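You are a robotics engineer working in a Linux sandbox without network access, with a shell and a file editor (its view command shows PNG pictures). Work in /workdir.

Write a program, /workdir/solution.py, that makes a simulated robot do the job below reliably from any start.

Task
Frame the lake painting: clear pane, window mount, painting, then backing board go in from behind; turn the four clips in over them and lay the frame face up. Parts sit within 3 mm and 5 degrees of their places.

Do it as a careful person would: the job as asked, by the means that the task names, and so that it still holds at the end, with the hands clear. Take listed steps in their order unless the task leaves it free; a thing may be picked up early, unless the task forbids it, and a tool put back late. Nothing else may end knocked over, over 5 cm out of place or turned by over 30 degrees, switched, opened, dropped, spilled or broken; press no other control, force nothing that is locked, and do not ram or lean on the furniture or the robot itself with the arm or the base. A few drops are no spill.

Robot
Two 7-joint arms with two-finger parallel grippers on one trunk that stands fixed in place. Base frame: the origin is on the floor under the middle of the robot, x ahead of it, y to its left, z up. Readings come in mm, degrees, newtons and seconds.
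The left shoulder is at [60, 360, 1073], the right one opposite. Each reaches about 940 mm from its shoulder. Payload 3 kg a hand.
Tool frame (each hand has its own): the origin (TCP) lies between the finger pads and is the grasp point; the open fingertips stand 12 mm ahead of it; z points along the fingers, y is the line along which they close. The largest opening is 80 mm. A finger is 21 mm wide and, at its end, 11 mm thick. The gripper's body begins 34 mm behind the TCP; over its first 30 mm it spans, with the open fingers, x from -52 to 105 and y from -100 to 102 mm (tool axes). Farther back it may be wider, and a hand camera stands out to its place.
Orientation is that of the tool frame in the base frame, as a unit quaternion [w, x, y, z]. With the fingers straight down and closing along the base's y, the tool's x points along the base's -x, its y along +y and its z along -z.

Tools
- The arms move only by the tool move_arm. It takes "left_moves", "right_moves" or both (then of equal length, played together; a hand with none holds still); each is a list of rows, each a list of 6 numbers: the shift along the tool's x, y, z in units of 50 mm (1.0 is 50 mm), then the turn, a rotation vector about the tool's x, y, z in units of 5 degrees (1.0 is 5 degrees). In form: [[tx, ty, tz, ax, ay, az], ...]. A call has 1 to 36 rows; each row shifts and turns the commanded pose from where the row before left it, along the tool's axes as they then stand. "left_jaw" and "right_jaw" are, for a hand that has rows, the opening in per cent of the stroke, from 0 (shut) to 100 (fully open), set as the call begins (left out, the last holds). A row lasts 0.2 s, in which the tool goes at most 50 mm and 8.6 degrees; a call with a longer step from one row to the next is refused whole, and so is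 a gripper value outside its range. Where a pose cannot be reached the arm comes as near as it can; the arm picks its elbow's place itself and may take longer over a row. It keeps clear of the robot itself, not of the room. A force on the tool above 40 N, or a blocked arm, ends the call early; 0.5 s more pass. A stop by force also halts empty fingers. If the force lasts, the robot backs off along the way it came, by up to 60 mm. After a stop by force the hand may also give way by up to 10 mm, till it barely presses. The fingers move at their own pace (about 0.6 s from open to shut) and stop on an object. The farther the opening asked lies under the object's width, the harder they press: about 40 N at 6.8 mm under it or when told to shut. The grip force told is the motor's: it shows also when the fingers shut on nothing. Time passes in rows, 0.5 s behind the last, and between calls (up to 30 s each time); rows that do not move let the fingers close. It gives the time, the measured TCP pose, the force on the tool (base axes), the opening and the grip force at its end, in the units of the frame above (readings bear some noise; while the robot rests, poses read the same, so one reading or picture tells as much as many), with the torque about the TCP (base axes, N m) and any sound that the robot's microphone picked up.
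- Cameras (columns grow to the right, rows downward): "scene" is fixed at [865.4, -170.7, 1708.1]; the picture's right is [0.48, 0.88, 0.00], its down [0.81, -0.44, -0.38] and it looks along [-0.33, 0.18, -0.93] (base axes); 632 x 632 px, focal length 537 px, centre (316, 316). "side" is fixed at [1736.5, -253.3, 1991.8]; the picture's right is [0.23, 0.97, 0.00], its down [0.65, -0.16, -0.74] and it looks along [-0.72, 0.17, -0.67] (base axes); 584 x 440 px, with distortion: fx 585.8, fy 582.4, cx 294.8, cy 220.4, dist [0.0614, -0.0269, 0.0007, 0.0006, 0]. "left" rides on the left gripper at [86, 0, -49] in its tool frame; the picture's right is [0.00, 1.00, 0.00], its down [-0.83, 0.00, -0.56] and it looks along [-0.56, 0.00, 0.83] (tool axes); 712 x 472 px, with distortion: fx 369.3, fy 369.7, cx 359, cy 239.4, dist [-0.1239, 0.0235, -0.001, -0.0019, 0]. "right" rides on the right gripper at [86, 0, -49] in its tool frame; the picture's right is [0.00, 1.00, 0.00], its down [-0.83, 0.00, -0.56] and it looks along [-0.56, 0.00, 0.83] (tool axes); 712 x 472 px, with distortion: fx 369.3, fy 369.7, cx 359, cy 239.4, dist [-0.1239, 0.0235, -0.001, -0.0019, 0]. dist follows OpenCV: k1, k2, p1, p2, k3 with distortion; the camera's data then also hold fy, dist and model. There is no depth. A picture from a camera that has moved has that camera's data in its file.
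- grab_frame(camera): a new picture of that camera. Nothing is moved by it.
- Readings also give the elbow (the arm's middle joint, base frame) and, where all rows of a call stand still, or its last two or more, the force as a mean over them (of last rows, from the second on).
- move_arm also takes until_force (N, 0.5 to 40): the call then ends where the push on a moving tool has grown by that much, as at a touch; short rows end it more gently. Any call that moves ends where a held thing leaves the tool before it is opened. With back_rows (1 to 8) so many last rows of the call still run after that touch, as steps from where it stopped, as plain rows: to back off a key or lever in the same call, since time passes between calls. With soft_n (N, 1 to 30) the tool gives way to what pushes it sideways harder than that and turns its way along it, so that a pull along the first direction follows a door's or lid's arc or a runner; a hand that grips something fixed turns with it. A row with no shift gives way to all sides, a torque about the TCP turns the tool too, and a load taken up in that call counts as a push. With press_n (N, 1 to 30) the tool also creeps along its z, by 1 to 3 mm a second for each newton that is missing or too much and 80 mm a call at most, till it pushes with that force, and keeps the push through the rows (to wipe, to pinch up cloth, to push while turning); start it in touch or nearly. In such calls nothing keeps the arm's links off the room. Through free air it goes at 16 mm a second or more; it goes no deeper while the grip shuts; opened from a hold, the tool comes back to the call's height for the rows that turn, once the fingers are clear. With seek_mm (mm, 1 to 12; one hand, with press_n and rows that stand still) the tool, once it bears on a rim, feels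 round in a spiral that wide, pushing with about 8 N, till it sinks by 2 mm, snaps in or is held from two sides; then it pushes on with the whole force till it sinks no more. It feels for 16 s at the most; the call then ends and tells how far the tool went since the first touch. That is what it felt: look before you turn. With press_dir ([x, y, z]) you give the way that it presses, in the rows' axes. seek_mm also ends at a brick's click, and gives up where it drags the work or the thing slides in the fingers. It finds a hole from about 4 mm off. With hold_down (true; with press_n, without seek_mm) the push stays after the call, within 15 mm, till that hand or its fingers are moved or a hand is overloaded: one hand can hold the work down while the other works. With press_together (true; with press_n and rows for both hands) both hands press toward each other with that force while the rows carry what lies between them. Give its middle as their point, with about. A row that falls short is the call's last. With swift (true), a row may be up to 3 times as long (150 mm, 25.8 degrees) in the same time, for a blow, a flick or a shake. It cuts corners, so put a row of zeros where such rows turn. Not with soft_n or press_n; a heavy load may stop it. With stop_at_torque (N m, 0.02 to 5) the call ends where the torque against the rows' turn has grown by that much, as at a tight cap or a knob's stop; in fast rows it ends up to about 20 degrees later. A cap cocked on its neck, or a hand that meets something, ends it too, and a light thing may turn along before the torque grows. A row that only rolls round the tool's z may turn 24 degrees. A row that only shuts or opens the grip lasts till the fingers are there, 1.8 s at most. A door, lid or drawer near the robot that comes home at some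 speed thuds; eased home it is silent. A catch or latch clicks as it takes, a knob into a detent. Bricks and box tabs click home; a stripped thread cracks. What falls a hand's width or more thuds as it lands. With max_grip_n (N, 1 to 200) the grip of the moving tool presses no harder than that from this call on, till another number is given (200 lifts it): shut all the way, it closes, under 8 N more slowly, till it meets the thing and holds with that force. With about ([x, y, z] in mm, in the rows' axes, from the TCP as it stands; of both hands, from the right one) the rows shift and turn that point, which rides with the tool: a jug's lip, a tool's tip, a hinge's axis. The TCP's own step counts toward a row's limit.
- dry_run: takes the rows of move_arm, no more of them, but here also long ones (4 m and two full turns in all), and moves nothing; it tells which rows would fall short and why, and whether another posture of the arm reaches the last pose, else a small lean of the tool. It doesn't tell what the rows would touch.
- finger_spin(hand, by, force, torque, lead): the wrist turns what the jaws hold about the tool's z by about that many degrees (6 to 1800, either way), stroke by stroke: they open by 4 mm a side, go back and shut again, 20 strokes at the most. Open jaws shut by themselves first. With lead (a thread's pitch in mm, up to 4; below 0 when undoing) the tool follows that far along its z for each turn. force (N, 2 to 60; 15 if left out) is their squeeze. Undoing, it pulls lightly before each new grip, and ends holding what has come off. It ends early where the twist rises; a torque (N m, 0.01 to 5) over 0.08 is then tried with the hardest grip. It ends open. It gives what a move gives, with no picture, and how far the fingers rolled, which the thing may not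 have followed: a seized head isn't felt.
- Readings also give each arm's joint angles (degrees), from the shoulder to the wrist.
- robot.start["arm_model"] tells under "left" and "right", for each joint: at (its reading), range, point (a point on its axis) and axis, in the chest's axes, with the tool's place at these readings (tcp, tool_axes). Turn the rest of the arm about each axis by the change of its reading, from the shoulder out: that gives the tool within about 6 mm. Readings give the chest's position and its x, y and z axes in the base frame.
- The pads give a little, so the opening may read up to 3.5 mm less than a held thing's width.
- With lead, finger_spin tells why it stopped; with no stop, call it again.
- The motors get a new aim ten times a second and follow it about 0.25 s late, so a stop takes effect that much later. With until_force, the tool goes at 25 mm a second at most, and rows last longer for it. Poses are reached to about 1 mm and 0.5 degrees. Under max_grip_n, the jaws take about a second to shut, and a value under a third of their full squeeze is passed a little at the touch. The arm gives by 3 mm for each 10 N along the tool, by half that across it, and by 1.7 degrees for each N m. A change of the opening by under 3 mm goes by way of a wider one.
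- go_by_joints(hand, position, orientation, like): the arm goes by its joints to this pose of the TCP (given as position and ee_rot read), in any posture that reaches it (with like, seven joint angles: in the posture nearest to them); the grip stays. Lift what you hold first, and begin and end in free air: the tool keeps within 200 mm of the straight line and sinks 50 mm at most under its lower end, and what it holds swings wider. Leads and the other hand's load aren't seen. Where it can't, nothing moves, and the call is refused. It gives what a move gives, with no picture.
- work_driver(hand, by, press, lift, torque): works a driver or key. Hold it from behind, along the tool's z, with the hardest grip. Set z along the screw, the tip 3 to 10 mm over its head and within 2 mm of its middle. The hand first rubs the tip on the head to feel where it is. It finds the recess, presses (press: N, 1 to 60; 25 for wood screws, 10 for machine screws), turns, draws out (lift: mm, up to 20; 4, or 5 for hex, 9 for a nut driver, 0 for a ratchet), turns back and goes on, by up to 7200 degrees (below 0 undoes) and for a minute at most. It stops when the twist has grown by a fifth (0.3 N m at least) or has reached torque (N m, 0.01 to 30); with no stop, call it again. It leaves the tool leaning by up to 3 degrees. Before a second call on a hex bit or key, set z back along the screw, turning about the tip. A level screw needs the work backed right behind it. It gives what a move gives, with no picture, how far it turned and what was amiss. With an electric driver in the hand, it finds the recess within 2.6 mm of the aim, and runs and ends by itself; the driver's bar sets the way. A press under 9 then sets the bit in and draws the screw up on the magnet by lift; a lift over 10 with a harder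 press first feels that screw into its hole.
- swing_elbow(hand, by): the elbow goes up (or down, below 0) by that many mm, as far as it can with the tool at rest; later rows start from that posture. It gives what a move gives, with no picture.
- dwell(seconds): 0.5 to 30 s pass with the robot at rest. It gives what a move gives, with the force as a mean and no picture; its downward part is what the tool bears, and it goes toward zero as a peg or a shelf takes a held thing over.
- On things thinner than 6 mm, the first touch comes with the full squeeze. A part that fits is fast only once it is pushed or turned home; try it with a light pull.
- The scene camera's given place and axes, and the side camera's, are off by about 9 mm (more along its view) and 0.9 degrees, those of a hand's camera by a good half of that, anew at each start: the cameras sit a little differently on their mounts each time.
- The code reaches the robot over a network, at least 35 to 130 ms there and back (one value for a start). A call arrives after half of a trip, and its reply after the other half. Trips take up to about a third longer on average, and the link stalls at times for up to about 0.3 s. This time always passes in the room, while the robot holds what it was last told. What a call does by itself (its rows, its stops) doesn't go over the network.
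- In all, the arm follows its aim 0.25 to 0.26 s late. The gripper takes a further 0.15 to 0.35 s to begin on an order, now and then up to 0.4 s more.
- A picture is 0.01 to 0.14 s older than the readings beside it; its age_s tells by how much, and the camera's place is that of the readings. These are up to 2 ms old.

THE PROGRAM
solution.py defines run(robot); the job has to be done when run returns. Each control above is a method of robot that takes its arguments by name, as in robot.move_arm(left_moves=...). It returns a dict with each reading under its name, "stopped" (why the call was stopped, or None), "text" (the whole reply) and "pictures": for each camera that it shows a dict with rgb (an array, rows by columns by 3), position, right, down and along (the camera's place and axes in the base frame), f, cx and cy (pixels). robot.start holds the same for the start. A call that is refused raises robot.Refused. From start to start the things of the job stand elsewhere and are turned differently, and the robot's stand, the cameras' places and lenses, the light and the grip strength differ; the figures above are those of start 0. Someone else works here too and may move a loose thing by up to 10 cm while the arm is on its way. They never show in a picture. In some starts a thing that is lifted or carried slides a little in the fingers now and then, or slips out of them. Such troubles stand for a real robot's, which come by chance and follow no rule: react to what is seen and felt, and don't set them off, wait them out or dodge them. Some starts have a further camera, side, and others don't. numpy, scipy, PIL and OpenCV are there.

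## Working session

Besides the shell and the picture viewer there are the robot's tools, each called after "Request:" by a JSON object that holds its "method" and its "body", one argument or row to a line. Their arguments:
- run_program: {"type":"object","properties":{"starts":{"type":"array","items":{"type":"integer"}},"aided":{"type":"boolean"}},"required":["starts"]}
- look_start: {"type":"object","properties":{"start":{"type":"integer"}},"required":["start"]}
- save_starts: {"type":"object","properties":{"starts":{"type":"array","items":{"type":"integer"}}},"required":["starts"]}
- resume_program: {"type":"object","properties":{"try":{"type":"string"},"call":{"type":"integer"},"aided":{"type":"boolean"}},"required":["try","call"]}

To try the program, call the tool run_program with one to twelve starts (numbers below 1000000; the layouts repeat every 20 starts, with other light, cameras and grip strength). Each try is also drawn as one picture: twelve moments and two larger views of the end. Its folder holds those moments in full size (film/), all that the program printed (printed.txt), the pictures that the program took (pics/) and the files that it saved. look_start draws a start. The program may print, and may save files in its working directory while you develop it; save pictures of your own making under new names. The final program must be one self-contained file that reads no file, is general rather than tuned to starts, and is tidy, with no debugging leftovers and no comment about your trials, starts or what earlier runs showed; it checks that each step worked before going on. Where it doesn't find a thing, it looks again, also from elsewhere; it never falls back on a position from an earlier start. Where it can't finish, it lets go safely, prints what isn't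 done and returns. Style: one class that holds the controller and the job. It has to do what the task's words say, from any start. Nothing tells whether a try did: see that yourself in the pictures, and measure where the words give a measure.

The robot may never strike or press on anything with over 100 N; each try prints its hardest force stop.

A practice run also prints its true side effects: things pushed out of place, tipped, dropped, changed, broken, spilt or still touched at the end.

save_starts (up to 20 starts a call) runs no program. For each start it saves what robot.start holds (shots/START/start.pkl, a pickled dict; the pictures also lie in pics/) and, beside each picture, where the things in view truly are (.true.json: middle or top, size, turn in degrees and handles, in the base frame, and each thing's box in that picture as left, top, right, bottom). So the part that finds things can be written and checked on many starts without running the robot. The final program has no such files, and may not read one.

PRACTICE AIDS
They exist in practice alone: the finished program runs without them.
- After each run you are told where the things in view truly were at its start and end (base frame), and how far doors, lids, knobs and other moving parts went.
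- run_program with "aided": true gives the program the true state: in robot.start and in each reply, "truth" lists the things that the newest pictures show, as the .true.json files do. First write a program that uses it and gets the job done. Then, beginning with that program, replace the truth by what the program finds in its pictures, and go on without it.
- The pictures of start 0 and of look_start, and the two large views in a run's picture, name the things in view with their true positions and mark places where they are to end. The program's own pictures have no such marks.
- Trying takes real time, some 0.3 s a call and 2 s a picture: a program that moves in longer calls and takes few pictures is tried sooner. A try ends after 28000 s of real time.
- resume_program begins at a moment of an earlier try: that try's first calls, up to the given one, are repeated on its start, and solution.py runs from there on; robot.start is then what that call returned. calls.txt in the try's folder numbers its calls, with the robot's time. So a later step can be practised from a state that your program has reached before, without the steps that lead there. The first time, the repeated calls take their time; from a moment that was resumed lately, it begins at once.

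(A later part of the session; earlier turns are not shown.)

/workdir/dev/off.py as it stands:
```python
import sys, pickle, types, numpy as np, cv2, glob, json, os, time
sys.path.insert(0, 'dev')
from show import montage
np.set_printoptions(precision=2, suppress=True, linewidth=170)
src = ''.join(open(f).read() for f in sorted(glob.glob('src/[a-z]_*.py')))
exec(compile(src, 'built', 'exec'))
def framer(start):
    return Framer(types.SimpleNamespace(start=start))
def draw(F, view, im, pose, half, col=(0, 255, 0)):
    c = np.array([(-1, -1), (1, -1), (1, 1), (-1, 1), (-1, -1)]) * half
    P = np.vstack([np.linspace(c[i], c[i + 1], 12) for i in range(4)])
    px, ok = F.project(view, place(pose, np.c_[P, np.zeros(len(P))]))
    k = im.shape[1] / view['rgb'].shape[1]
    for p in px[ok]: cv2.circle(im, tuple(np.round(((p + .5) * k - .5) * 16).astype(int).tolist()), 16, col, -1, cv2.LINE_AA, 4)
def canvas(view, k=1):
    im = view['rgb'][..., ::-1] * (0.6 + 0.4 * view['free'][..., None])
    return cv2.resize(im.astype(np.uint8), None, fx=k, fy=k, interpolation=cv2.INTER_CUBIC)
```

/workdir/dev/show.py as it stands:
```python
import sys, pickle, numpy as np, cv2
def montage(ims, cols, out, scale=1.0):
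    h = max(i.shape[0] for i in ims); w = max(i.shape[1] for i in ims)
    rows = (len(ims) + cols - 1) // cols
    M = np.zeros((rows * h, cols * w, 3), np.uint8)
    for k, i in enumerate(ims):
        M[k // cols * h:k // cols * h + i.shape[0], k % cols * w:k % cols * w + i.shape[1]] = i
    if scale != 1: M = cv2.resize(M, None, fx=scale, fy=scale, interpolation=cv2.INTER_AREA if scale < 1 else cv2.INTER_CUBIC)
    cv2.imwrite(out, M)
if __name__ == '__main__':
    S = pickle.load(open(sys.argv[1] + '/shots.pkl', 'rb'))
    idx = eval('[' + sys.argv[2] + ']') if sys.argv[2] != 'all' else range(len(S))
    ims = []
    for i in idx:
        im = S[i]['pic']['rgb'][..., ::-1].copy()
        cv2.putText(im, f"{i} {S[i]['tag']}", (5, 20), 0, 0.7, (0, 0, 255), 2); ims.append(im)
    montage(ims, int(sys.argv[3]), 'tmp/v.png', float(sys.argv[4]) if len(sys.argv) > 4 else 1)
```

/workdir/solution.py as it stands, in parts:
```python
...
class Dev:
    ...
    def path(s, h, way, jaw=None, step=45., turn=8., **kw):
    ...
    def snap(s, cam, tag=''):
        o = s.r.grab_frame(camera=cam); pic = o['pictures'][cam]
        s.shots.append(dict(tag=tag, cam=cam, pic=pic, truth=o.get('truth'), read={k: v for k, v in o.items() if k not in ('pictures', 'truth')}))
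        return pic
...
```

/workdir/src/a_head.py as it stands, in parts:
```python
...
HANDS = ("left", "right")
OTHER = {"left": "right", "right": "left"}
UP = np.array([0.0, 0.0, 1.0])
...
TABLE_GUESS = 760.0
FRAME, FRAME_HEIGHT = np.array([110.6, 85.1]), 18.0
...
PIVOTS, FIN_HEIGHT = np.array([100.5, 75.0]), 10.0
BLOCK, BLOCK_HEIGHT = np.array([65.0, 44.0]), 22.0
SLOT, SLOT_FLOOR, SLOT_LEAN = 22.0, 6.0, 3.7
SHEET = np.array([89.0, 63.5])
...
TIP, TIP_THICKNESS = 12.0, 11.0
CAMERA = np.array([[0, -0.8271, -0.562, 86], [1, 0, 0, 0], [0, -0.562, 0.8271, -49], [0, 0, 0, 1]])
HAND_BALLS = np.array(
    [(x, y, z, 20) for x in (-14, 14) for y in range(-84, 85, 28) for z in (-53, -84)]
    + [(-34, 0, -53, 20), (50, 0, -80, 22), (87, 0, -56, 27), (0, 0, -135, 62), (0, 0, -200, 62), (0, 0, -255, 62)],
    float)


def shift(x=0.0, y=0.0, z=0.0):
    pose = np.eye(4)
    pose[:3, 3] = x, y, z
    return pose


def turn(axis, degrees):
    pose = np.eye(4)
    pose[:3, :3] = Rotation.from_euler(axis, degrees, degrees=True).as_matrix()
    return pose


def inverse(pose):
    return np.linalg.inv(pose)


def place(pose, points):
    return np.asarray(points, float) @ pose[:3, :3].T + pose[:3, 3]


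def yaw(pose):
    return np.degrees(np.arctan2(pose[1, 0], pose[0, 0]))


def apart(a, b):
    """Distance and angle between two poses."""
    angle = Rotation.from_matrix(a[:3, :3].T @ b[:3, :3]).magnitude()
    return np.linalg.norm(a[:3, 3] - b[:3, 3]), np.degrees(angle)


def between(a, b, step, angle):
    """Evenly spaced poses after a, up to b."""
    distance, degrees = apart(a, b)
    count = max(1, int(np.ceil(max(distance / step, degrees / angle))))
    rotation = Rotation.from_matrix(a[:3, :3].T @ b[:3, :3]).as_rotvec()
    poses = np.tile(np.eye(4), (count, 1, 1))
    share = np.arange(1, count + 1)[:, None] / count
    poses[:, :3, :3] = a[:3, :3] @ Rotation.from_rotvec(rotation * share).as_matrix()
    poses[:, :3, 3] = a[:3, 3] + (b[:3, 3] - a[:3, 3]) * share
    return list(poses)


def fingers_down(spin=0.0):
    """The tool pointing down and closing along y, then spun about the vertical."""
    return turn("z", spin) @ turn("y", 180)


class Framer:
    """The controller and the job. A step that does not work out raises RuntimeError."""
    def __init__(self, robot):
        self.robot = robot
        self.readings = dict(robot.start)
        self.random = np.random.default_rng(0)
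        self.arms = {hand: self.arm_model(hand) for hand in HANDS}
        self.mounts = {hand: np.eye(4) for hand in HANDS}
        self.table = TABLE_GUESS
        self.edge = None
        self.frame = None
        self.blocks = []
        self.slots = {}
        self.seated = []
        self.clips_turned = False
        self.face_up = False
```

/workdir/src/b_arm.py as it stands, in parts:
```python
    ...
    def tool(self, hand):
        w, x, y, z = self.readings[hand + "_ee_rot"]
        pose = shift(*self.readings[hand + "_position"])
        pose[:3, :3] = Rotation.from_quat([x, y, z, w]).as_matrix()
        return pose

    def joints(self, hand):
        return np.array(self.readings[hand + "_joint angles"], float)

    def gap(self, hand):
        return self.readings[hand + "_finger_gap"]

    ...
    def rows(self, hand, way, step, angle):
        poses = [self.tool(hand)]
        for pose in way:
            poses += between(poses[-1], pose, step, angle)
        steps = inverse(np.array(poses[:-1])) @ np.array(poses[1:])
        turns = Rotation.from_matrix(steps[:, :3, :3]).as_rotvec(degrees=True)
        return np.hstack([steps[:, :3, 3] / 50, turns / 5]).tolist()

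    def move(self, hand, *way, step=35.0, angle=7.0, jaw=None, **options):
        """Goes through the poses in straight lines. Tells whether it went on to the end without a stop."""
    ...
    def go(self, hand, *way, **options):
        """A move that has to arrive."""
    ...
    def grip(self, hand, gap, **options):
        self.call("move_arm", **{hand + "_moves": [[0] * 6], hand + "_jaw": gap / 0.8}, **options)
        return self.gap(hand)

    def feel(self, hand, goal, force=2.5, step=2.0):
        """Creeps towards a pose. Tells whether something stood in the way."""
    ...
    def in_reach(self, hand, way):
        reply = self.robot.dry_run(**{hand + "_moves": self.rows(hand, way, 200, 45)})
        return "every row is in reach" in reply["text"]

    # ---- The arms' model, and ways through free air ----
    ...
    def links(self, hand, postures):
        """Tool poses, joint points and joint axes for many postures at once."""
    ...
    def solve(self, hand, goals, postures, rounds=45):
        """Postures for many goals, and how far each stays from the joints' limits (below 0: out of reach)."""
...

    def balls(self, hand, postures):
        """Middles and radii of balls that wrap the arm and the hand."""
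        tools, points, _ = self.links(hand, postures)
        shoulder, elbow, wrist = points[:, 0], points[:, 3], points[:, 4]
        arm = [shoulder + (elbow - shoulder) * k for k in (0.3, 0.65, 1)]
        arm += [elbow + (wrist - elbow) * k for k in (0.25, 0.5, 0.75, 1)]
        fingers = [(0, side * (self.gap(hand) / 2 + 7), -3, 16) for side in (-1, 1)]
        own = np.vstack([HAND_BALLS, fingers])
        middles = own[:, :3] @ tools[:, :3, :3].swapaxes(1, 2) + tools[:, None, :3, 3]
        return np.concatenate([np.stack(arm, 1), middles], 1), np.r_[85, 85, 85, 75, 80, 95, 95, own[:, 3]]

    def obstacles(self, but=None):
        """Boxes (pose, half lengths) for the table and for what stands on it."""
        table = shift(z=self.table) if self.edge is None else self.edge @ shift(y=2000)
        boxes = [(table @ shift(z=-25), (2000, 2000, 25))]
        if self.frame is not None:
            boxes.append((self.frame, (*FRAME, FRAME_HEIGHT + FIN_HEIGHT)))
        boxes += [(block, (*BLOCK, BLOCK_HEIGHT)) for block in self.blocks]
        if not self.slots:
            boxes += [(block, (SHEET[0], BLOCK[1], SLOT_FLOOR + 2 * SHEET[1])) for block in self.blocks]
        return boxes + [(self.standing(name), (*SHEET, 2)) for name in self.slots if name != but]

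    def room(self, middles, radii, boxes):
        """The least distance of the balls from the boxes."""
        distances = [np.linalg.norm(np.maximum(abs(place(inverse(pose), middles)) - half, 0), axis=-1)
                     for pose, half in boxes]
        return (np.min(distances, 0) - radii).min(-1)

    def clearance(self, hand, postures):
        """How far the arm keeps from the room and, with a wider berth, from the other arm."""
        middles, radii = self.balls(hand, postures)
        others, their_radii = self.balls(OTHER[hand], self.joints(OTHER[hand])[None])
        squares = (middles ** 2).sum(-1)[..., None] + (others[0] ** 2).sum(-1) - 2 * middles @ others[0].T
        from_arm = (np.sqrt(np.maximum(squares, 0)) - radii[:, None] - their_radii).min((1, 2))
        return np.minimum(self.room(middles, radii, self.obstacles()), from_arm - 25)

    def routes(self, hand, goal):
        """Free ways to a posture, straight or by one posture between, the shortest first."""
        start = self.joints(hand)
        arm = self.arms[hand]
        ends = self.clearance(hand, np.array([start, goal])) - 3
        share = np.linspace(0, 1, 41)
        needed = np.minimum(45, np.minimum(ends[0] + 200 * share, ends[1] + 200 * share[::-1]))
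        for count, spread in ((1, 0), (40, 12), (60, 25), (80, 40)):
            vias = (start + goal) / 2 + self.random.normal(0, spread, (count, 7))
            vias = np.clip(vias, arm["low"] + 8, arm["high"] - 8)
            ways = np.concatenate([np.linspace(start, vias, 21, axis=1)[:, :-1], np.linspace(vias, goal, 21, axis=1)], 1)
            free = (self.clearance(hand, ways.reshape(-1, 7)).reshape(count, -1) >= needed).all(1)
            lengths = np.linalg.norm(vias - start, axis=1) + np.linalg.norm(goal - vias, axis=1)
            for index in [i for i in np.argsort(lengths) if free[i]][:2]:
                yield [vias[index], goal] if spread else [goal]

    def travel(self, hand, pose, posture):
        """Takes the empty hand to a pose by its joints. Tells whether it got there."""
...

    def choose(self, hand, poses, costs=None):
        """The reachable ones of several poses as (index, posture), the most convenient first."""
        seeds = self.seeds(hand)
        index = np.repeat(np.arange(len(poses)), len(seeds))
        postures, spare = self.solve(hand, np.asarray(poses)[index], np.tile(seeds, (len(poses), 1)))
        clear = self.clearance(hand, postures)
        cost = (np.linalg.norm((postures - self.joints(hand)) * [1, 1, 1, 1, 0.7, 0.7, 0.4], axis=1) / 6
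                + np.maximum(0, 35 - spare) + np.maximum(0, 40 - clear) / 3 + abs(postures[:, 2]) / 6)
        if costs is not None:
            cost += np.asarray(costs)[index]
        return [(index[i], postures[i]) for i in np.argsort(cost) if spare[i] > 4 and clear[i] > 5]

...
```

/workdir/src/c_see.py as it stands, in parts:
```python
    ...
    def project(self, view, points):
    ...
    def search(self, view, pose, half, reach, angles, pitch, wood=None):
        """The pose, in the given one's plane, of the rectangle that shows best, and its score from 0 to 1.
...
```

View /workdir/tmp/v.png

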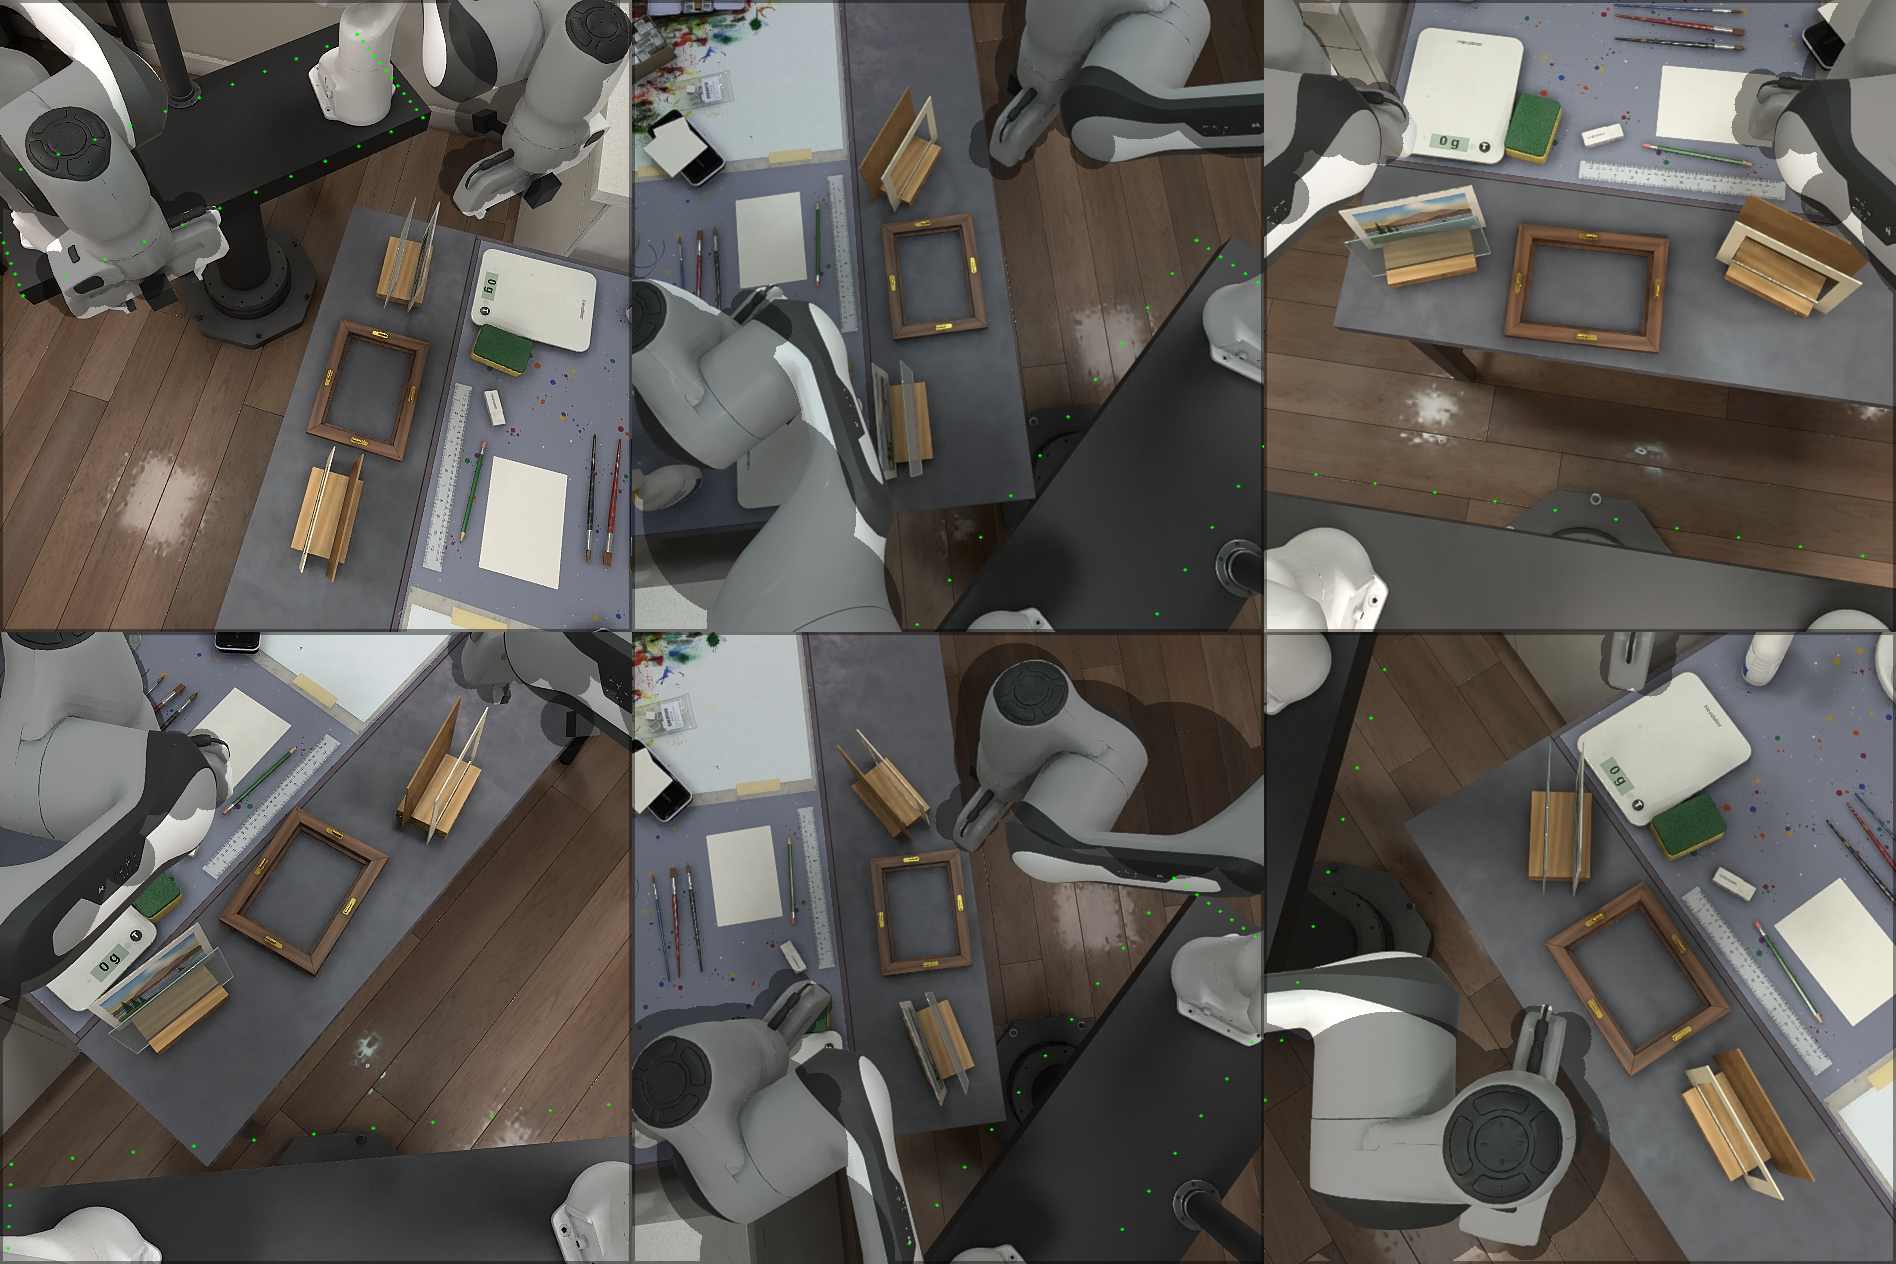

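```bash
cd /workdir; python3 - <<'E'
import re
p='src/a_head.py'; s=open(p).read()
s=s.replace('''    + [(-34, 0, -53, 20), (50, 0, -80, 22), (87, 0, -56, 27), (0, 0, -135, 62), (0, 0, -200, 62), (0, 0, -255, 62)],
    float)
''','''    + [(-34, 0, -53, 20), (-60, 0, -92, 32), (50, 0, -80, 22), (87, 0, -56, 27)]
    + [(0, 0, z, 62) for z in (-135, -200, -255)], float)

# The robot's own plate and arm feet as boxes (middle, half lengths), from its chest.
TRUNK = [((0, 0, -358), (160, 480, 25)), ((45, 360, -130), (95, 85, 210)), ((45, -360, -130), (95, 85, 210))]
''')
s=s.replace('''def between(a, b, step, angle):
    """Evenly spaced poses after a, up to b."""
    distance, degrees = apart(a, b)
    count = max(1, int(np.ceil(max(distance / step, degrees / angle))))
    rotation''','''def between(a, b, count):
    """So many evenly spaced poses after a, up to b."""
    rotation''')
s=s.replace('''def fingers_down(''','''def filled(way, count):
    """A way with so many poses for each of its legs."""
    return [way[0]] + [pose for a, b in zip(way, way[1:]) for pose in between(a, b, count)]


def fingers_down(''')
s=s.replace("        self.table = TABLE_GUESS\n","        self.table = TABLE_GUESS\n")
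open(p,'w').write(s)

p='src/b_arm.py'; s=open(p).read()
s=s.replace('''            poses += between(poses[-1], pose, step, angle)
''','''            distance, degrees = apart(poses[-1], pose)
            poses += between(poses[-1], pose, int(max(distance / step, degrees / angle)) + 1)
''')
a=s.index('    def balls('); b=s.index('    def routes(')
s=s[:a]+'''    def balls(self, hand, postures):
        """Middles and radii of balls that wrap the arm and the hand; the fingers' come last."""
        tools, points, _ = self.links(hand, postures)
        shoulder, elbow, wrist = points[:, 0], points[:, 3], points[:, 4]
        arm = [shoulder + (elbow - shoulder) * k for k in (0.3, 0.65, 1)]
        arm += [elbow + (wrist - elbow) * k for k in (0.25, 0.5, 0.75, 1)]
        fingers = [(0, side * (self.gap(hand) / 2 + 7), -3, 16) for side in (-1, 1)]
        own = np.vstack([HAND_BALLS, fingers])
        middles = own[:, :3] @ tools[:, :3, :3].swapaxes(1, 2) + tools[:, None, :3, 3]
        return np.concatenate([np.stack(arm, 1), middles], 1), np.r_[85, 85, 85, 75, 80, 80, 80, own[:, 3]]

    def standing(self, name, lean=SLOT_LEAN):
        """A sheet's pose in its slot."""
        hand, side = self.slots[name]
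        return self.blocks[hand] @ shift(0, side * SLOT, SLOT_FLOOR) @ turn("x", 90 - lean) @ shift(y=SHEET[1])

    def obstacles(self, but=None):
        """Boxes (pose, half lengths) for the table and for what stands on it."""
        table = shift(z=self.table) if self.edge is None else self.edge @ shift(y=2000)
        boxes = [(table @ shift(z=-25), (2000, 2000, 25))]
        if self.frame is not None:
            boxes.append((self.frame, (*FRAME, FRAME_HEIGHT + FIN_HEIGHT)))
        if not self.slots and not self.seated:
            boxes += [(block, (SHEET[0] + 20, BLOCK[1] + 20, SLOT_FLOOR + 2 * SHEET[1]))
                      for block in self.blocks.values()] if self.blocks else [(table, (2000, 2000, 130))]
        boxes += [(block, (*BLOCK, BLOCK_HEIGHT)) for block in self.blocks.values()]
        return boxes + [(self.standing(name), (*SHEET, 2)) for name in self.slots if name != but]

    def room(self, middles, radii, boxes):
        """The least distance of the balls from the boxes."""
        distances = [np.linalg.norm(np.maximum(abs(place(inverse(pose), middles)) - half, 0), axis=-1)
                     for pose, half in boxes]
        return (np.min(distances, 0) - radii).min(-1)

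    def clearance(self, hand, postures, working=False, but=None):
        """How far the arm keeps from the room, the trunk and the other arm. Working fingers may touch things."""
        middles, radii = self.balls(hand, postures)
        if working:
            middles, radii = middles[:, :-2], radii[:-2]
        others, their_radii = self.balls(OTHER[hand], self.joints(OTHER[hand])[None])
        squares = (middles ** 2).sum(-1)[..., None] + (others[0] ** 2).sum(-1) - 2 * middles @ others[0].T
        from_arm = (np.sqrt(np.maximum(squares, 0)) - radii[:, None] - their_radii).min((1, 2))
        trunk = [(shift(*self.robot.start["chest position"]) @ shift(*middle), half) for middle, half in TRUNK]
        from_trunk = self.room(middles[:, 5:], radii[5:], trunk)
        return np.min([self.room(middles, radii, self.obstacles(but)), from_arm - 25, from_trunk - 15], 0)

'''+s[b:]
a=s.index('    def choose(')
s=s[:a]+'''    def choose(self, hand, ways, costs=0, but=None):
        """Those of several equally long ways that the arm can follow, as (cost, index, first posture)."""
        seeds, ways = self.seeds(hand), np.array(ways)
        index = np.repeat(np.arange(len(ways)), len(seeds))
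        first, spare = self.solve(hand, ways[index, 0], np.tile(seeds, (len(ways), 1)))
        clear = self.clearance(hand, first)
        distinct = np.zeros(len(index), bool)
        distinct[np.unique(np.column_stack([index, np.round(first / 25)]), axis=0, return_index=True)[1]] = True
        postures = first
        for step in range(1, ways.shape[1] + 1):
            good = (spare > 3) & (clear > 3) & distinct
            index, first, postures, spare, clear, distinct = (
                column[good] for column in (index, first, postures, spare, clear, distinct))
            if step == ways.shape[1] or not good.any():
                break
            onward, margin = self.solve(hand, ways[index, step], postures, 10)
            distinct = abs(onward - postures).max(1) < 70
            postures, spare = onward, np.minimum(spare, margin)
            clear = np.minimum(clear, self.clearance(hand, postures, True, but))
        cost = (np.linalg.norm((first - self.joints(hand)) * [1, 1, 1, 1, 0.7, 0.7, 0.4], axis=1) / 10
                + np.maximum(0, 30 - spare) + np.maximum(0, 30 - clear) / 2 + abs(first[:, 2]) / 6
                + np.broadcast_to(costs, len(ways))[index])
        return [(cost[i], index[i], first[i]) for i in np.argsort(cost)]

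    def reach(self, ways, costs=0, hands=HANDS, but=None):
        """Takes an empty hand to the start of the most convenient way. Tells which hand and which way."""
        if len(hands) > 1:
            for hand in hands:
                self.retire(hand)
        choices = [(*choice, hand) for hand in hands for choice in self.choose(hand, ways, costs, but)[:8]]
        self.note("reach", len(ways), [(c[3], int(c[1]), round(c[0])) for c in sorted(choices, key=lambda c: c[0])[:5]])  # DEV
        for _, index, posture, hand in sorted(choices, key=lambda choice: choice[0]):
            way = ways[index]
            if self.travel(hand, way[0], posture) and (len(way) == 1 or self.in_reach(hand, way[1:])):
                return hand, index
        raise RuntimeError("no arm has a free way to where it is needed")

    def retire(self, hand):
        """Takes the empty hand up and to its own side, out of the other's way."""
        x, y, _ = self.arms[hand]["points"][0]
        spot = shift(x, y, self.table + 370) @ turn("z", 22 * np.sign(y)) @ shift(430)
        if apart(self.tool(hand), spot)[0] > 30:
            self.reach([[spot @ fingers_down(spin)] for spin in range(0, 360, 45)], hands=[hand])
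'''
s=s.replace('''        reply = self.robot.dry_run(**{hand + "_moves": self.rows(hand, way, 200, 45)})
        return "every row is in reach" in reply["text"]
''','''        reply = self.robot.dry_run(**{hand + "_moves": self.rows(hand, way, 400, 90)})
        self.note("dry run", reply["text"][:300])  # DEV
        return "every row is in reach" in reply["text"]
''')
open(p,'w').write(s)
p='src/a_head.py'; s=open(p).read()
s=s.replace("self.blocks = []","self.blocks = {}")
open(p,'w').write(s)
E
cat > src/d_find.py <<'E'
    # ---- Finding the things ----

    def aim(self, hand, spot, eyes, shunned=()):
        """A picture of a spot from one of several places in its axes, the first preferred, and the camera's roll."""
        ways, costs = [], []
        rolls = range(0, 360, 30)
        for (rank, eye), roll in itertools.product(enumerate(eyes), rolls):
            camera = shift(*eye)
            camera[:3, :3] = Rotation.align_vectors([eye], [UP])[0].as_matrix()
            ways.append([spot @ camera @ turn("z", roll) @ turn("x", 180) @ inverse(CAMERA)])
            costs.append(8 * rank + sum(60 * max(0, np.cos(np.radians(roll - old))) ** 2 for old in shunned))
        index = self.reach(ways, costs, [hand])[1]
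        return dict(self.snap(hand), roll=rolls[index % len(rolls)])

    def overhead(self, hand, spot, height):
        """Places above a spot, and from there on more and more towards the hand's shoulder."""
        towards = place(inverse(spot), self.arms[hand]["points"][0]) * [1, 1, 0]
        towards /= np.linalg.norm(towards)
        return [towards * distance + UP * height for distance in (0, 50, 110, 190)]

    def hide(self, view, corners):
        pixels, _ = self.project(view, corners)
        cv2.fillConvexPoly(view["free"], cv2.convexHull(pixels.astype(np.int32)), 0)

    def sight_frame(self, view, guess, reach=130):
        """The frame's pose near a guess and points on its edges, or None."""
        top, _ = self.search(view, guess @ shift(z=FRAME_HEIGHT), FRAME, reach, range(-90, 90, 3), 3, (0.1, 0.4))
        top, edges, share = self.fit(view, top, FRAME, (7, 4, 2.5), FRAME_HEIGHT)
        self.note("frame", view["camera"], top[:3, 3], round(yaw(top), 2), len(edges), round(share, 2), show=(view, top, FRAME, edges))  # DEV
        return (top @ shift(z=-FRAME_HEIGHT), edges) if share > 0.6 else None

    def sight_block(self, view, guess, reach=130):
        """A block's pose near a guess, and whether its edges bear that out; None if nothing like it shows."""
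        view = dict(view, free=view["free"].copy())
        self.hide(view, place(self.frame, box(*(FRAME + 4), FRAME_HEIGHT)))
        top, score = self.search(view, guess @ shift(z=BLOCK_HEIGHT), BLOCK, reach, range(-90, 90, 3), 3, (0.55, 0.95))
        fitted, edges, share = self.fit(view, top, BLOCK, (7, 4, 2.5), BLOCK_HEIGHT)
        self.note("block", view["camera"], fitted[:3, 3], round(yaw(fitted), 2), round(score, 2), len(edges), round(share, 2), show=(view, fitted, BLOCK, edges))  # DEV
        if score < 0.2:
            return None
        block = (fitted if share > 0.55 else top) @ shift(z=-BLOCK_HEIGHT)
        return block @ turn("z", 180 * (block[:3, 1] @ self.frame[:3, 1] < 0)), share > 0.55

    def survey(self):
        """Finds the frame roughly: through the fixed camera, or else from high up through the hands'."""
        ahead = shift(600, 0, self.table) @ turn("z", -90)
        for hand in ("scene", *HANDS):
            for idle in HANDS:
                self.retire(idle)
            view = self.snap(hand) if hand == "scene" else self.aim(hand, ahead, self.overhead(hand, ahead, 560))
            found = self.sight_frame(view, ahead, 450)
            if found:
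                self.frame = found[0]
                return
        raise RuntimeError("the frame is nowhere to be seen")

    def find_frame(self, hand, eyes=None, shunned=()):
        """Measures the frame's pose from close by. Gives the picture, with the points on the frame's edges."""
        self.retire(OTHER[hand])
        for attempt in range(4):
            spot = self.frame @ shift(z=FRAME_HEIGHT)
            view = self.aim(hand, spot, eyes or self.overhead(hand, spot, 250 + 40 * attempt), shunned)
            found = self.sight_frame(view, self.frame)
            if found:
                moved = apart(found[0], self.frame)[0]
                self.frame, view["edges"] = found
                if moved < 45:
                    return view
            else:
                self.survey()
        raise RuntimeError("the frame cannot be made out from close by")

    def adjust(self, hand, views, height_known):
        """Fits the camera's mount and the frame's pose to several pictures. Tells how well they agree, in mm."""
        edges = np.vstack([view["edges"] for view in views])
        axis, side, weight = edges[:, 3].astype(int), edges[:, 4], edges[:, 5]
        told = np.concatenate([[view["told"]] * len(view["edges"]) for view in views])
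        rays = np.vstack([place(inverse(self.camera(view)), view["edges"][:, :3]) for view in views])

        def unpack(values):
            return shift(*values[:3]) @ turn("xyz", values[3:6]), self.frame @ shift(*values[6:9]) @ turn("z", values[9])

        def misses(values):
            mount, frame = unpack(values)
            cameras = inverse(frame) @ told @ mount
            eyes, ways = cameras[:, :3, 3], (cameras[:, :3, :3] @ rays[..., None])[..., 0]
            points = eyes + ways * ((FRAME_HEIGHT - eyes[:, 2]) / ways[:, 2])[:, None]
            outwards = side * points[np.arange(len(points)), axis] - FRAME[axis] - values[10]
            beliefs = np.r_[values[:3] / 20, values[3:6] / 2, values[8] * (20 if height_known else 0.01), values[10] * 3]
            return np.r_[outwards * weight, beliefs]

        result = least_squares(misses, np.zeros(11), loss="soft_l1", f_scale=0.4)
        self.mounts[hand], self.frame = unpack(result.x)
        self.table = self.frame[2, 3]
        self.note("adjust", hand, result.x, self.frame[:3, 3], yaw(self.frame), np.percentile(abs(result.fun[:len(edges)]), [50, 85]))  # DEV
        return np.percentile(abs(result.fun[:len(edges)]), 85)

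    def calibrate(self, hand, height_known):
        """Learns how the hand's camera really sits, from pictures of the frame taken all round."""
        for _ in range(3):
            views = []
            for eye in ((0, 0, 400), (-110, 0, 260), (110, 0, 260), (0, -120, 260), (0, 0, 250)):
                eyes = [np.add(eye, offset) for offset in self.overhead(hand, self.frame, 0)]
                views.append(self.find_frame(hand, eyes, [view["roll"] for view in views]))
            if self.adjust(hand, views, height_known) < 1.5 and self.refit(hand, views, height_known) < 0.7:
                return views
            self.mounts[hand] = np.eye(4)
        raise RuntimeError(f"the {hand} camera's pictures do not agree")

    def refit(self, hand, views, height_known):
        for view in views:
            view["edges"] = self.fit(view, self.frame @ shift(z=FRAME_HEIGHT), FRAME, (2.5,), FRAME_HEIGHT)[1]
        return self.adjust(hand, views, height_known)

    def probe(self, spots, hands):
        """Feels with shut fingers how far each spot's surface lies above the height at which it is expected."""
        stances = [fingers_down(spin) @ turn("y", tilt) for spin in range(0, 360, 30) for tilt in (0, -20, 20)]
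        costs = [40 * (1 - stance[2, 2] ** 2) / 0.12 for stance in stances]
        ways = [[shift(*spot + UP * height) @ stance for spot in spots for height in (60, 12, 60)] for stance in stances]
        for hand in hands:
            self.grip(hand, 0)
        hand, index = self.reach(ways, costs, hands)
        stance = stances[index]
        tip = place(stance, box(10.5, TIP_THICKNESS, TIP))[:, 2].min()
        heights = []
        for spot in spots:
            touching = shift(*spot - UP * tip) @ stance
            self.go(hand, shift(z=28) @ touching)
            self.move(hand, shift(z=13) @ touching, step=8, until_force=4)
            felt = self.feel(hand, shift(z=-6) @ touching)
            heights.append(self.tool(hand)[2, 3] - touching[2, 3] if felt else np.nan)
            self.note("probe", hand, spot, heights[-1], self.readings[hand + "_contact_force"], round(tip, 1))  # DEV
            self.go(hand, shift(z=28) @ touching)
        self.go(hand, ways[index][-1])
        return np.array(heights)

    def take_bearings(self):
        """Finds the frame, the table's height and the cameras' mounts."""
        self.survey()
        views = self.calibrate("left", False)
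        self.find_block("left")
        self.retire("left")
        self.calibrate("right", True)
        self.find_block("right")

    def find_block(self, hand):
        """Measures the pose of the block on the hand's side of the frame."""
        self.retire(OTHER[hand])
        beside = self.frame @ shift(-250 if hand == "left" else 250)
        guess, height = self.blocks.get(hand, beside), 340 if hand in self.blocks else 460
        for attempt in range(6):
            spot = guess @ shift(0, 15, BLOCK_HEIGHT)
            found = self.sight_block(self.aim(hand, spot, self.overhead(hand, spot, height)), guess, height / 2.5)
            if found is None:
                guess, height = beside @ shift(*self.random.uniform(-100, 100, 2)), 520
            elif found[1] and height < 400 and apart(found[0], guess)[0] < 25:
                self.blocks[hand] = found[0]
                return
            else:
                guess, height = found[0], 340 - 10 * attempt
        raise RuntimeError(f"no block is to be seen to the {hand} of the frame")

E
python3 - <<'E'
p='/workdir/src/a_head.py'; s=open(p).read()
s=s.replace('''def fingers_down(''','''def box(half_x, half_y, height):
    """The corners of a box that stands on the origin."""
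    return np.array(list(itertools.product((-half_x, half_x), (-half_y, half_y), (0, height))))


def fingers_down(''')
open(p,'w').write(s)
p='/workdir/src/b_arm.py'; s=open(p).read()
s=s.replace('''            boxes += [(block, (SHEET[0] + 20, BLOCK[1] + 20, SLOT_FLOOR + 2 * SHEET[1]))
                      for block in self.blocks.values()] if self.blocks else [(table, (2000, 2000, 130))]
''','''            boxes.append((table, (2000, 2000, SLOT_FLOOR + 2 * SHEET[1])))
''')
open(p,'w').write(s)
E
cat > dev/rec.py <<'E'


# ---------------- development recorder (not part of the final program) ----------------
import pickle as _pickle, time as _time, traceback as _traceback
np.set_printoptions(precision=2, suppress=True, linewidth=200)
_LOG, _NOTES, _SHOWS = [], [], []


def _note(self, *a, show=None):
    line = f"[{len(_LOG)} t={self.readings.get('clock', 0):.0f}] " + " ".join(f"{x:.2f}" if isinstance(x, float) else str(x) for x in a)
    if show is not None:
        line += f" #{len(_SHOWS)}"
        view, pose, half, edges = show
        k = 1.5
        im = view['rgb'][..., ::-1] * (0.6 + 0.4 * view['free'][..., None])
        im = cv2.resize(im.astype(np.uint8), None, fx=k, fy=k, interpolation=cv2.INTER_CUBIC)
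        c = np.array([(-1, -1), (1, -1), (1, 1), (-1, 1)]) * half
        for P, col, r in ((place(pose, np.c_[c, np.zeros(4)]), (0, 0, 255), 40), (np.asarray(edges)[:, :3], (0, 255, 0), 20)):
            if len(P):
                px, ok = self.project(view, P)
                for p in px[ok]:
                    cv2.circle(im, tuple(np.round(((p + .5) * k - .5) * 16).astype(int).tolist()), r, col, -1, cv2.LINE_AA, 4)
        cv2.putText(im, f"#{len(_SHOWS)} call {len(_LOG)} {a[0]}", (5, 25), 0, 0.9, (0, 255, 255), 2)
        _SHOWS.append(cv2.imencode('.jpg', im, [1, 90])[1])
    _NOTES.append(line)


Framer.note = _note


class _Rec:
    def __init__(s, robot):
        s.r, s.start, s.Refused = robot, robot.start, robot.Refused

    def __getattr__(s, name):
        f = getattr(s.r, name)

        def g(**kw):
            try:
                o = f(**kw)
            except s.r.Refused as e:
                _LOG.append((name, kw, str(e)))
                _NOTES.append(f"[{len(_LOG)}] REFUSED {name} {str(e)[:200]}")
                raise
            _LOG.append((name, kw, o))
            if o.get('stopped'):
                _NOTES.append(f"[{len(_LOG)}]    stop {name}: {str(o['stopped'])[:110]}")
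            return o
        return g


_run = run


def run(robot):
    try:
        _run(_Rec(robot))
    except Exception:
        _NOTES.append(_traceback.format_exc())
        print(_NOTES[-1][-600:])
    finally:
        _pickle.dump(dict(start=dict(robot.start), log=_LOG), open('rec.pkl', 'wb'))
        _pickle.dump(_SHOWS, open('shows.pkl', 'wb'))
        open('notes.txt', 'w').write("\n".join(_NOTES) + "\n")
E
cat > dev/build.sh <<'E'
#!/bin/bash
# build.sh dev [extra.py] | final
cd /workdir
if [ "$1" = final ]; then cat src/[a-z]_*.py | grep -v '# DEV$' > solution.py
else cat src/[a-z]_*.py $2 dev/rec.py > solution.py; fi
python3 -m py_compile solution.py && wc -l solution.py
E
chmod +x dev/build.sh
cat > dev/shows.py <<'E'
import sys, pickle, glob, cv2
sys.path.insert(0, 'dev')
from show import montage
# shows.py cols scale run:idx,idx run:idx ...
ims = []
for a in sys.argv[3:]:
    r, idx = a.split(':'); d = sorted(glob.glob(f'runs/{int(r):03d}_*'))[0]; S = pickle.load(open(d + '/shows.pkl', 'rb'))
    for i in (range(len(S)) if idx == 'all' else eval('[' + idx + ']')):
        im = cv2.imdecode(S[i], 1); cv2.putText(im, d[5:], (5, 55), 0, 0.9, (0, 255, 255), 2)
        ims.append(cv2.resize(im, (int(im.shape[1] * 708 / im.shape[0]), 708)))
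montage(ims, int(sys.argv[1]), 'tmp/v.png', float(sys.argv[2]))
E
cat > dev/x1.py <<'E'

def run(robot):
    F = Framer(robot)
    F.take_bearings()
    for hand in ("right", "left"):
        F.retire(OTHER[hand])
        spot = F.blocks[hand] @ shift(z=90)
        s = 1 if hand == "right" else -1
        v = F.aim(hand, spot, [(0, -190, 210), (-90 * s, -170, 220), (90 * s, -170, 220), (0, -120, 260)])
        F.note("front", hand, F.blocks[hand][:3, 3], yaw(F.blocks[hand]), show=(v, F.blocks[hand] @ shift(z=22), BLOCK, np.zeros((0, 3))))
    F.slots = {"clear pane": ("left", -1), "painting": ("left", 1), "window mount": ("right", -1), "backing board": ("right", 1)}
    F.probe([place(F.frame, (0, 0, 0)), place(F.frame, (20, 0, 0)), place(F.frame, (50, -75, 18))], ["left"])
E
python3 - <<'E'
p='/workdir/dev/off.py'; s=open(p).read()
s+='''
Framer.note = lambda self, *a, show=None: print(*a) if VERBOSE else None
VERBOSE = True
def rec(n): return pickle.load(open(sorted(glob.glob(f'runs/{n:03d}_*'))[0] + '/rec.pkl', 'rb'))
'''
open(p,'w').write(s)
E
dev/build.sh dev dev/x1.py
```

```text
785 solution.py
```

Request:
{"method": "run_program", "body": {
  "starts": [0],
  "aided": true
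}}

```text
start 0: the program ran to its end; ended at 107 s after 68 calls; force stops 0; side effects: none; picture: runs/009_start0/film.png
truly, at the start (base frame, mm): picture frame middle [673.0, 25.0, 769.0], turned -45.0 degrees; clear pane middle [491.0, 190.0, 829.0], turned -43.0 degrees; window mount middle [813.0, -158.0, 829.0], turned -44.0 degrees; lake painting middle [521.0, 223.0, 829.0], turned -43.0 degrees; backing board middle [843.0, -126.0, 829.0], turned -44.0 degrees; kitchen scale tare button middle [650.0, 289.0, 779.0], slid to -0.0 (shut 0.0, open 2.0); slotted block middle [503.0, 204.0, 771.0], turned -43.0 degrees; kitchen scale middle [672.0, 389.0, 769.0], turned -45.0 degrees; sponge middle [728.0, 271.0, 776.0]; left frame clip middle [599.0, 93.0, 782.0], turned to 0.0 degrees (shut 0.0, open 90.0); front frame clip middle [723.0, 81.0, 782.0], turned to 0.0 degrees (shut 0.0, open 90.0); back frame clip middle [623.0, -31.0, 782.0], turned to 0.0 degrees (shut 0.0, open 90.0); eraser middle [810.0, 202.0, 766.0], turned -20.0 degrees; water mister trigger middle [807.0, 603.0, 940.0], turned to -0.0 degrees (shut 0.0, open 20.0); water mister middle [799.0, 573.0, 872.0], turned -105.0 degrees; right frame clip middle [747.0, -43.0, 782.0], turned to 0.0 degrees (shut 0.0, open 90.0)
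truly, at the end (base frame, mm): picture frame middle [673.0, 25.0, 769.0], turned -45.0 degrees; clear pane middle [491.0, 190.0, 829.0], turned -43.0 degrees; window mount middle [813.0, -158.0, 829.0], turned -44.0 degrees; lake painting middle [521.0, 223.0, 829.0], turned -43.0 degrees; backing board middle [843.0, -126.0, 829.0], turned -44.0 degrees; water mister trigger middle [807.0, 603.0, 940.0], turned to -0.0 degrees (shut 0.0, open 20.0); kitchen scale middle [672.0, 389.0, 769.0], turned -45.0 degrees; water mister middle [799.0, 573.0, 872.0], turned -105.0 degrees
truly, parts that move: kitchen scale tare button slides from 0 (shut) to 2 (open) mm: -0 at the start, -0 to -0 on the way, -0 at the end; left frame clip turns from 0 (shut) to 90 (open) degrees: 0 at the start, 0 to 0 on the way, 0 at the end; front frame clip turns from 0 (shut) to 90 (open) degrees: 0 at the start, 0 to 0 on the way, 0 at the end; back frame clip turns from 0 (shut) to 90 (open) degrees: 0 at the start, 0 to 0 on the way, 0 at the end; water mister trigger turns from 0 (shut) to 20 (open) degrees: -0 at the start, -0 to -0 on the way, -0 at the end; right frame clip turns from 0 (shut) to 90 (open) degrees: 0 at the start, 0 to 0 on the way, 0 at the end
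n run
    _run(_Rec(robot))
    ~~~~^^^^^^^^^^^^^
  File "solution.py", line 713, in run
    F.take_bearings()
    ~~~~~~~~~~~~~~~^^
  File "solution.py", line 687, in take_bearings
    views = self.calibrate("left", False)
  File "solution.py", line 651, in calibrate
    views.append(self.find_frame(hand, eyes, [view["roll"] for view in views]))
                 ~~~~~~~~~~~~~~~^^^^^^^^^^^^^^^^^^^^^^^^^^^^^^^^^^^^^^^^^^^^^^
  File "solution.py", line 618, in find_frame
    raise RuntimeError("the frame cannot be made out from close by")
RuntimeError: the frame cannot be made out from close by
```

```bash
cd /workdir; cut -c1-220 runs/009_start0/notes.txt | head -50; python3 dev/shows.py 3 0.6 9:0,1,2,3,4,5
```

```text
[0 t=0] reach 8 [('left', 0, 4), ('left', 1, 4), ('left', 0, 5), ('left', 7, 5), ('left', 1, 5)]
[1 t=2] reach 8 [('right', 0, 3), ('right', 7, 4), ('right', 0, 5), ('right', 1, 5), ('right', 7, 5)]
[4 t=6] frame scene [693.25  31.48 778.  ] -45.60 42 0.78 #0
[4 t=6] reach 48 [('left', 11, 9), ('left', 7, 10), ('left', 10, 10), ('left', 0, 10), ('left', 7, 11)]
[8 t=13] frame left [669.46  16.86 778.  ] -44.92 54 1.00 #1
[8 t=13] reach 48 [('left', 2, 4), ('left', 2, 6), ('left', 3, 6), ('left', 2, 6), ('left', 4, 8)]
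[12 t=18] frame left [679.71  19.65 778.  ] -44.80 54 1.00 #2
[12 t=18] reach 48 [('left', 19, 17), ('left', 19, 18), ('left', 31, 22), ('left', 30, 24), ('left', 31, 24)]
[17 t=26] frame left [669.41  30.5  778.  ] -44.87 53 0.98 #3
[17 t=26] reach 48 [('left', 5, 19), ('left', 5, 20), ('left', 5, 21), ('left', 5, 23), ('left', 17, 28)]
[21 t=31] frame left [677.18  31.32 778.  ] -44.85 40 0.74 #4
[21 t=31] reach 48 [('left', 9, 53), ('left', 21, 53), ('left', 8, 55), ('left', 8, 55), ('left', 10, 58)]
[27 t=41] frame left [665.81  24.4  778.  ] -44.94 23 0.00 #5
[27 t=41] reach 8 [('left', 0, 11), ('left', 5, 12), ('left', 6, 12), ('left', 7, 12), ('left', 5, 12)]
[33 t=50] frame scene [693.64  31.09 778.  ] -45.52 39 0.72 #6
[33 t=50] reach 48 [('left', 9, 50), ('left', 9, 50), ('left', 21, 53), ('left', 8, 55), ('left', 8, 55)]
[39 t=60] frame left [666.46  24.41 778.  ] -44.87 25 0.00 #7
[39 t=60] reach 8 [('left', 0, 12), ('left', 5, 12), ('left', 6, 12), ('left', 7, 13), ('left', 5, 13)]
[45 t=69] frame scene [693.56  31.16 778.  ] -45.51 39 0.72 #8
[45 t=69] reach 48 [('left', 9, 50), ('left', 9, 50), ('left', 21, 53), ('left', 8, 55), ('left', 8, 55)]
[51 t=79] frame left [666.22  24.38 778.  ] -44.87 26 0.00 #9
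[51 t=79] reach 8 [('left', 0, 12), ('left', 5, 12), ('left', 6, 12), ('left', 7, 13), ('left', 5, 13)]
[57 t=88] frame scene [693.46  31.27 778.  ] -45.56 38 0.70 #10
[57 t=88] reach 48 [('left', 9, 50), ('left', 9, 50), ('left', 21, 53), ('left', 8, 55), ('left', 8, 55)]
[63 t=98] frame left [666.33  24.6  778.  ] -44.88 26 0.00 #11
[63 t=98] reach 8 [('left', 0, 12), ('left', 5, 12), ('left', 6, 12), ('left', 7, 13), ('left', 5, 13)]
[68 t=107] frame scene [693.68  31.03 778.  ] -45.52 39 0.72 #12
Traceback (most recent call last):
  File "solution.py", line 778, in run
    _run(_Rec(robot))
    ~~~~^^^^^^^^^^^^^
  File "solution.py", line 713, in run
    F.take_bearings()
    ~~~~~~~~~~~~~~~^^
  File "solution.py", line 687, in take_bearings
    views = self.calibrate("left", False)
  File "solution.py", line 651, in calibrate
    views.append(self.find_frame(hand, eyes, [view["roll"] for view in views]))
                 ~~~~~~~~~~~~~~~^^^^^^^^^^^^^^^^^^^^^^^^^^^^^^^^^^^^^^^^^^^^^^
  File "solution.py", line 618, in find_frame
    raise RuntimeError("the frame cannot be made out from close by")
RuntimeError: the frame cannot be made out from close by
```

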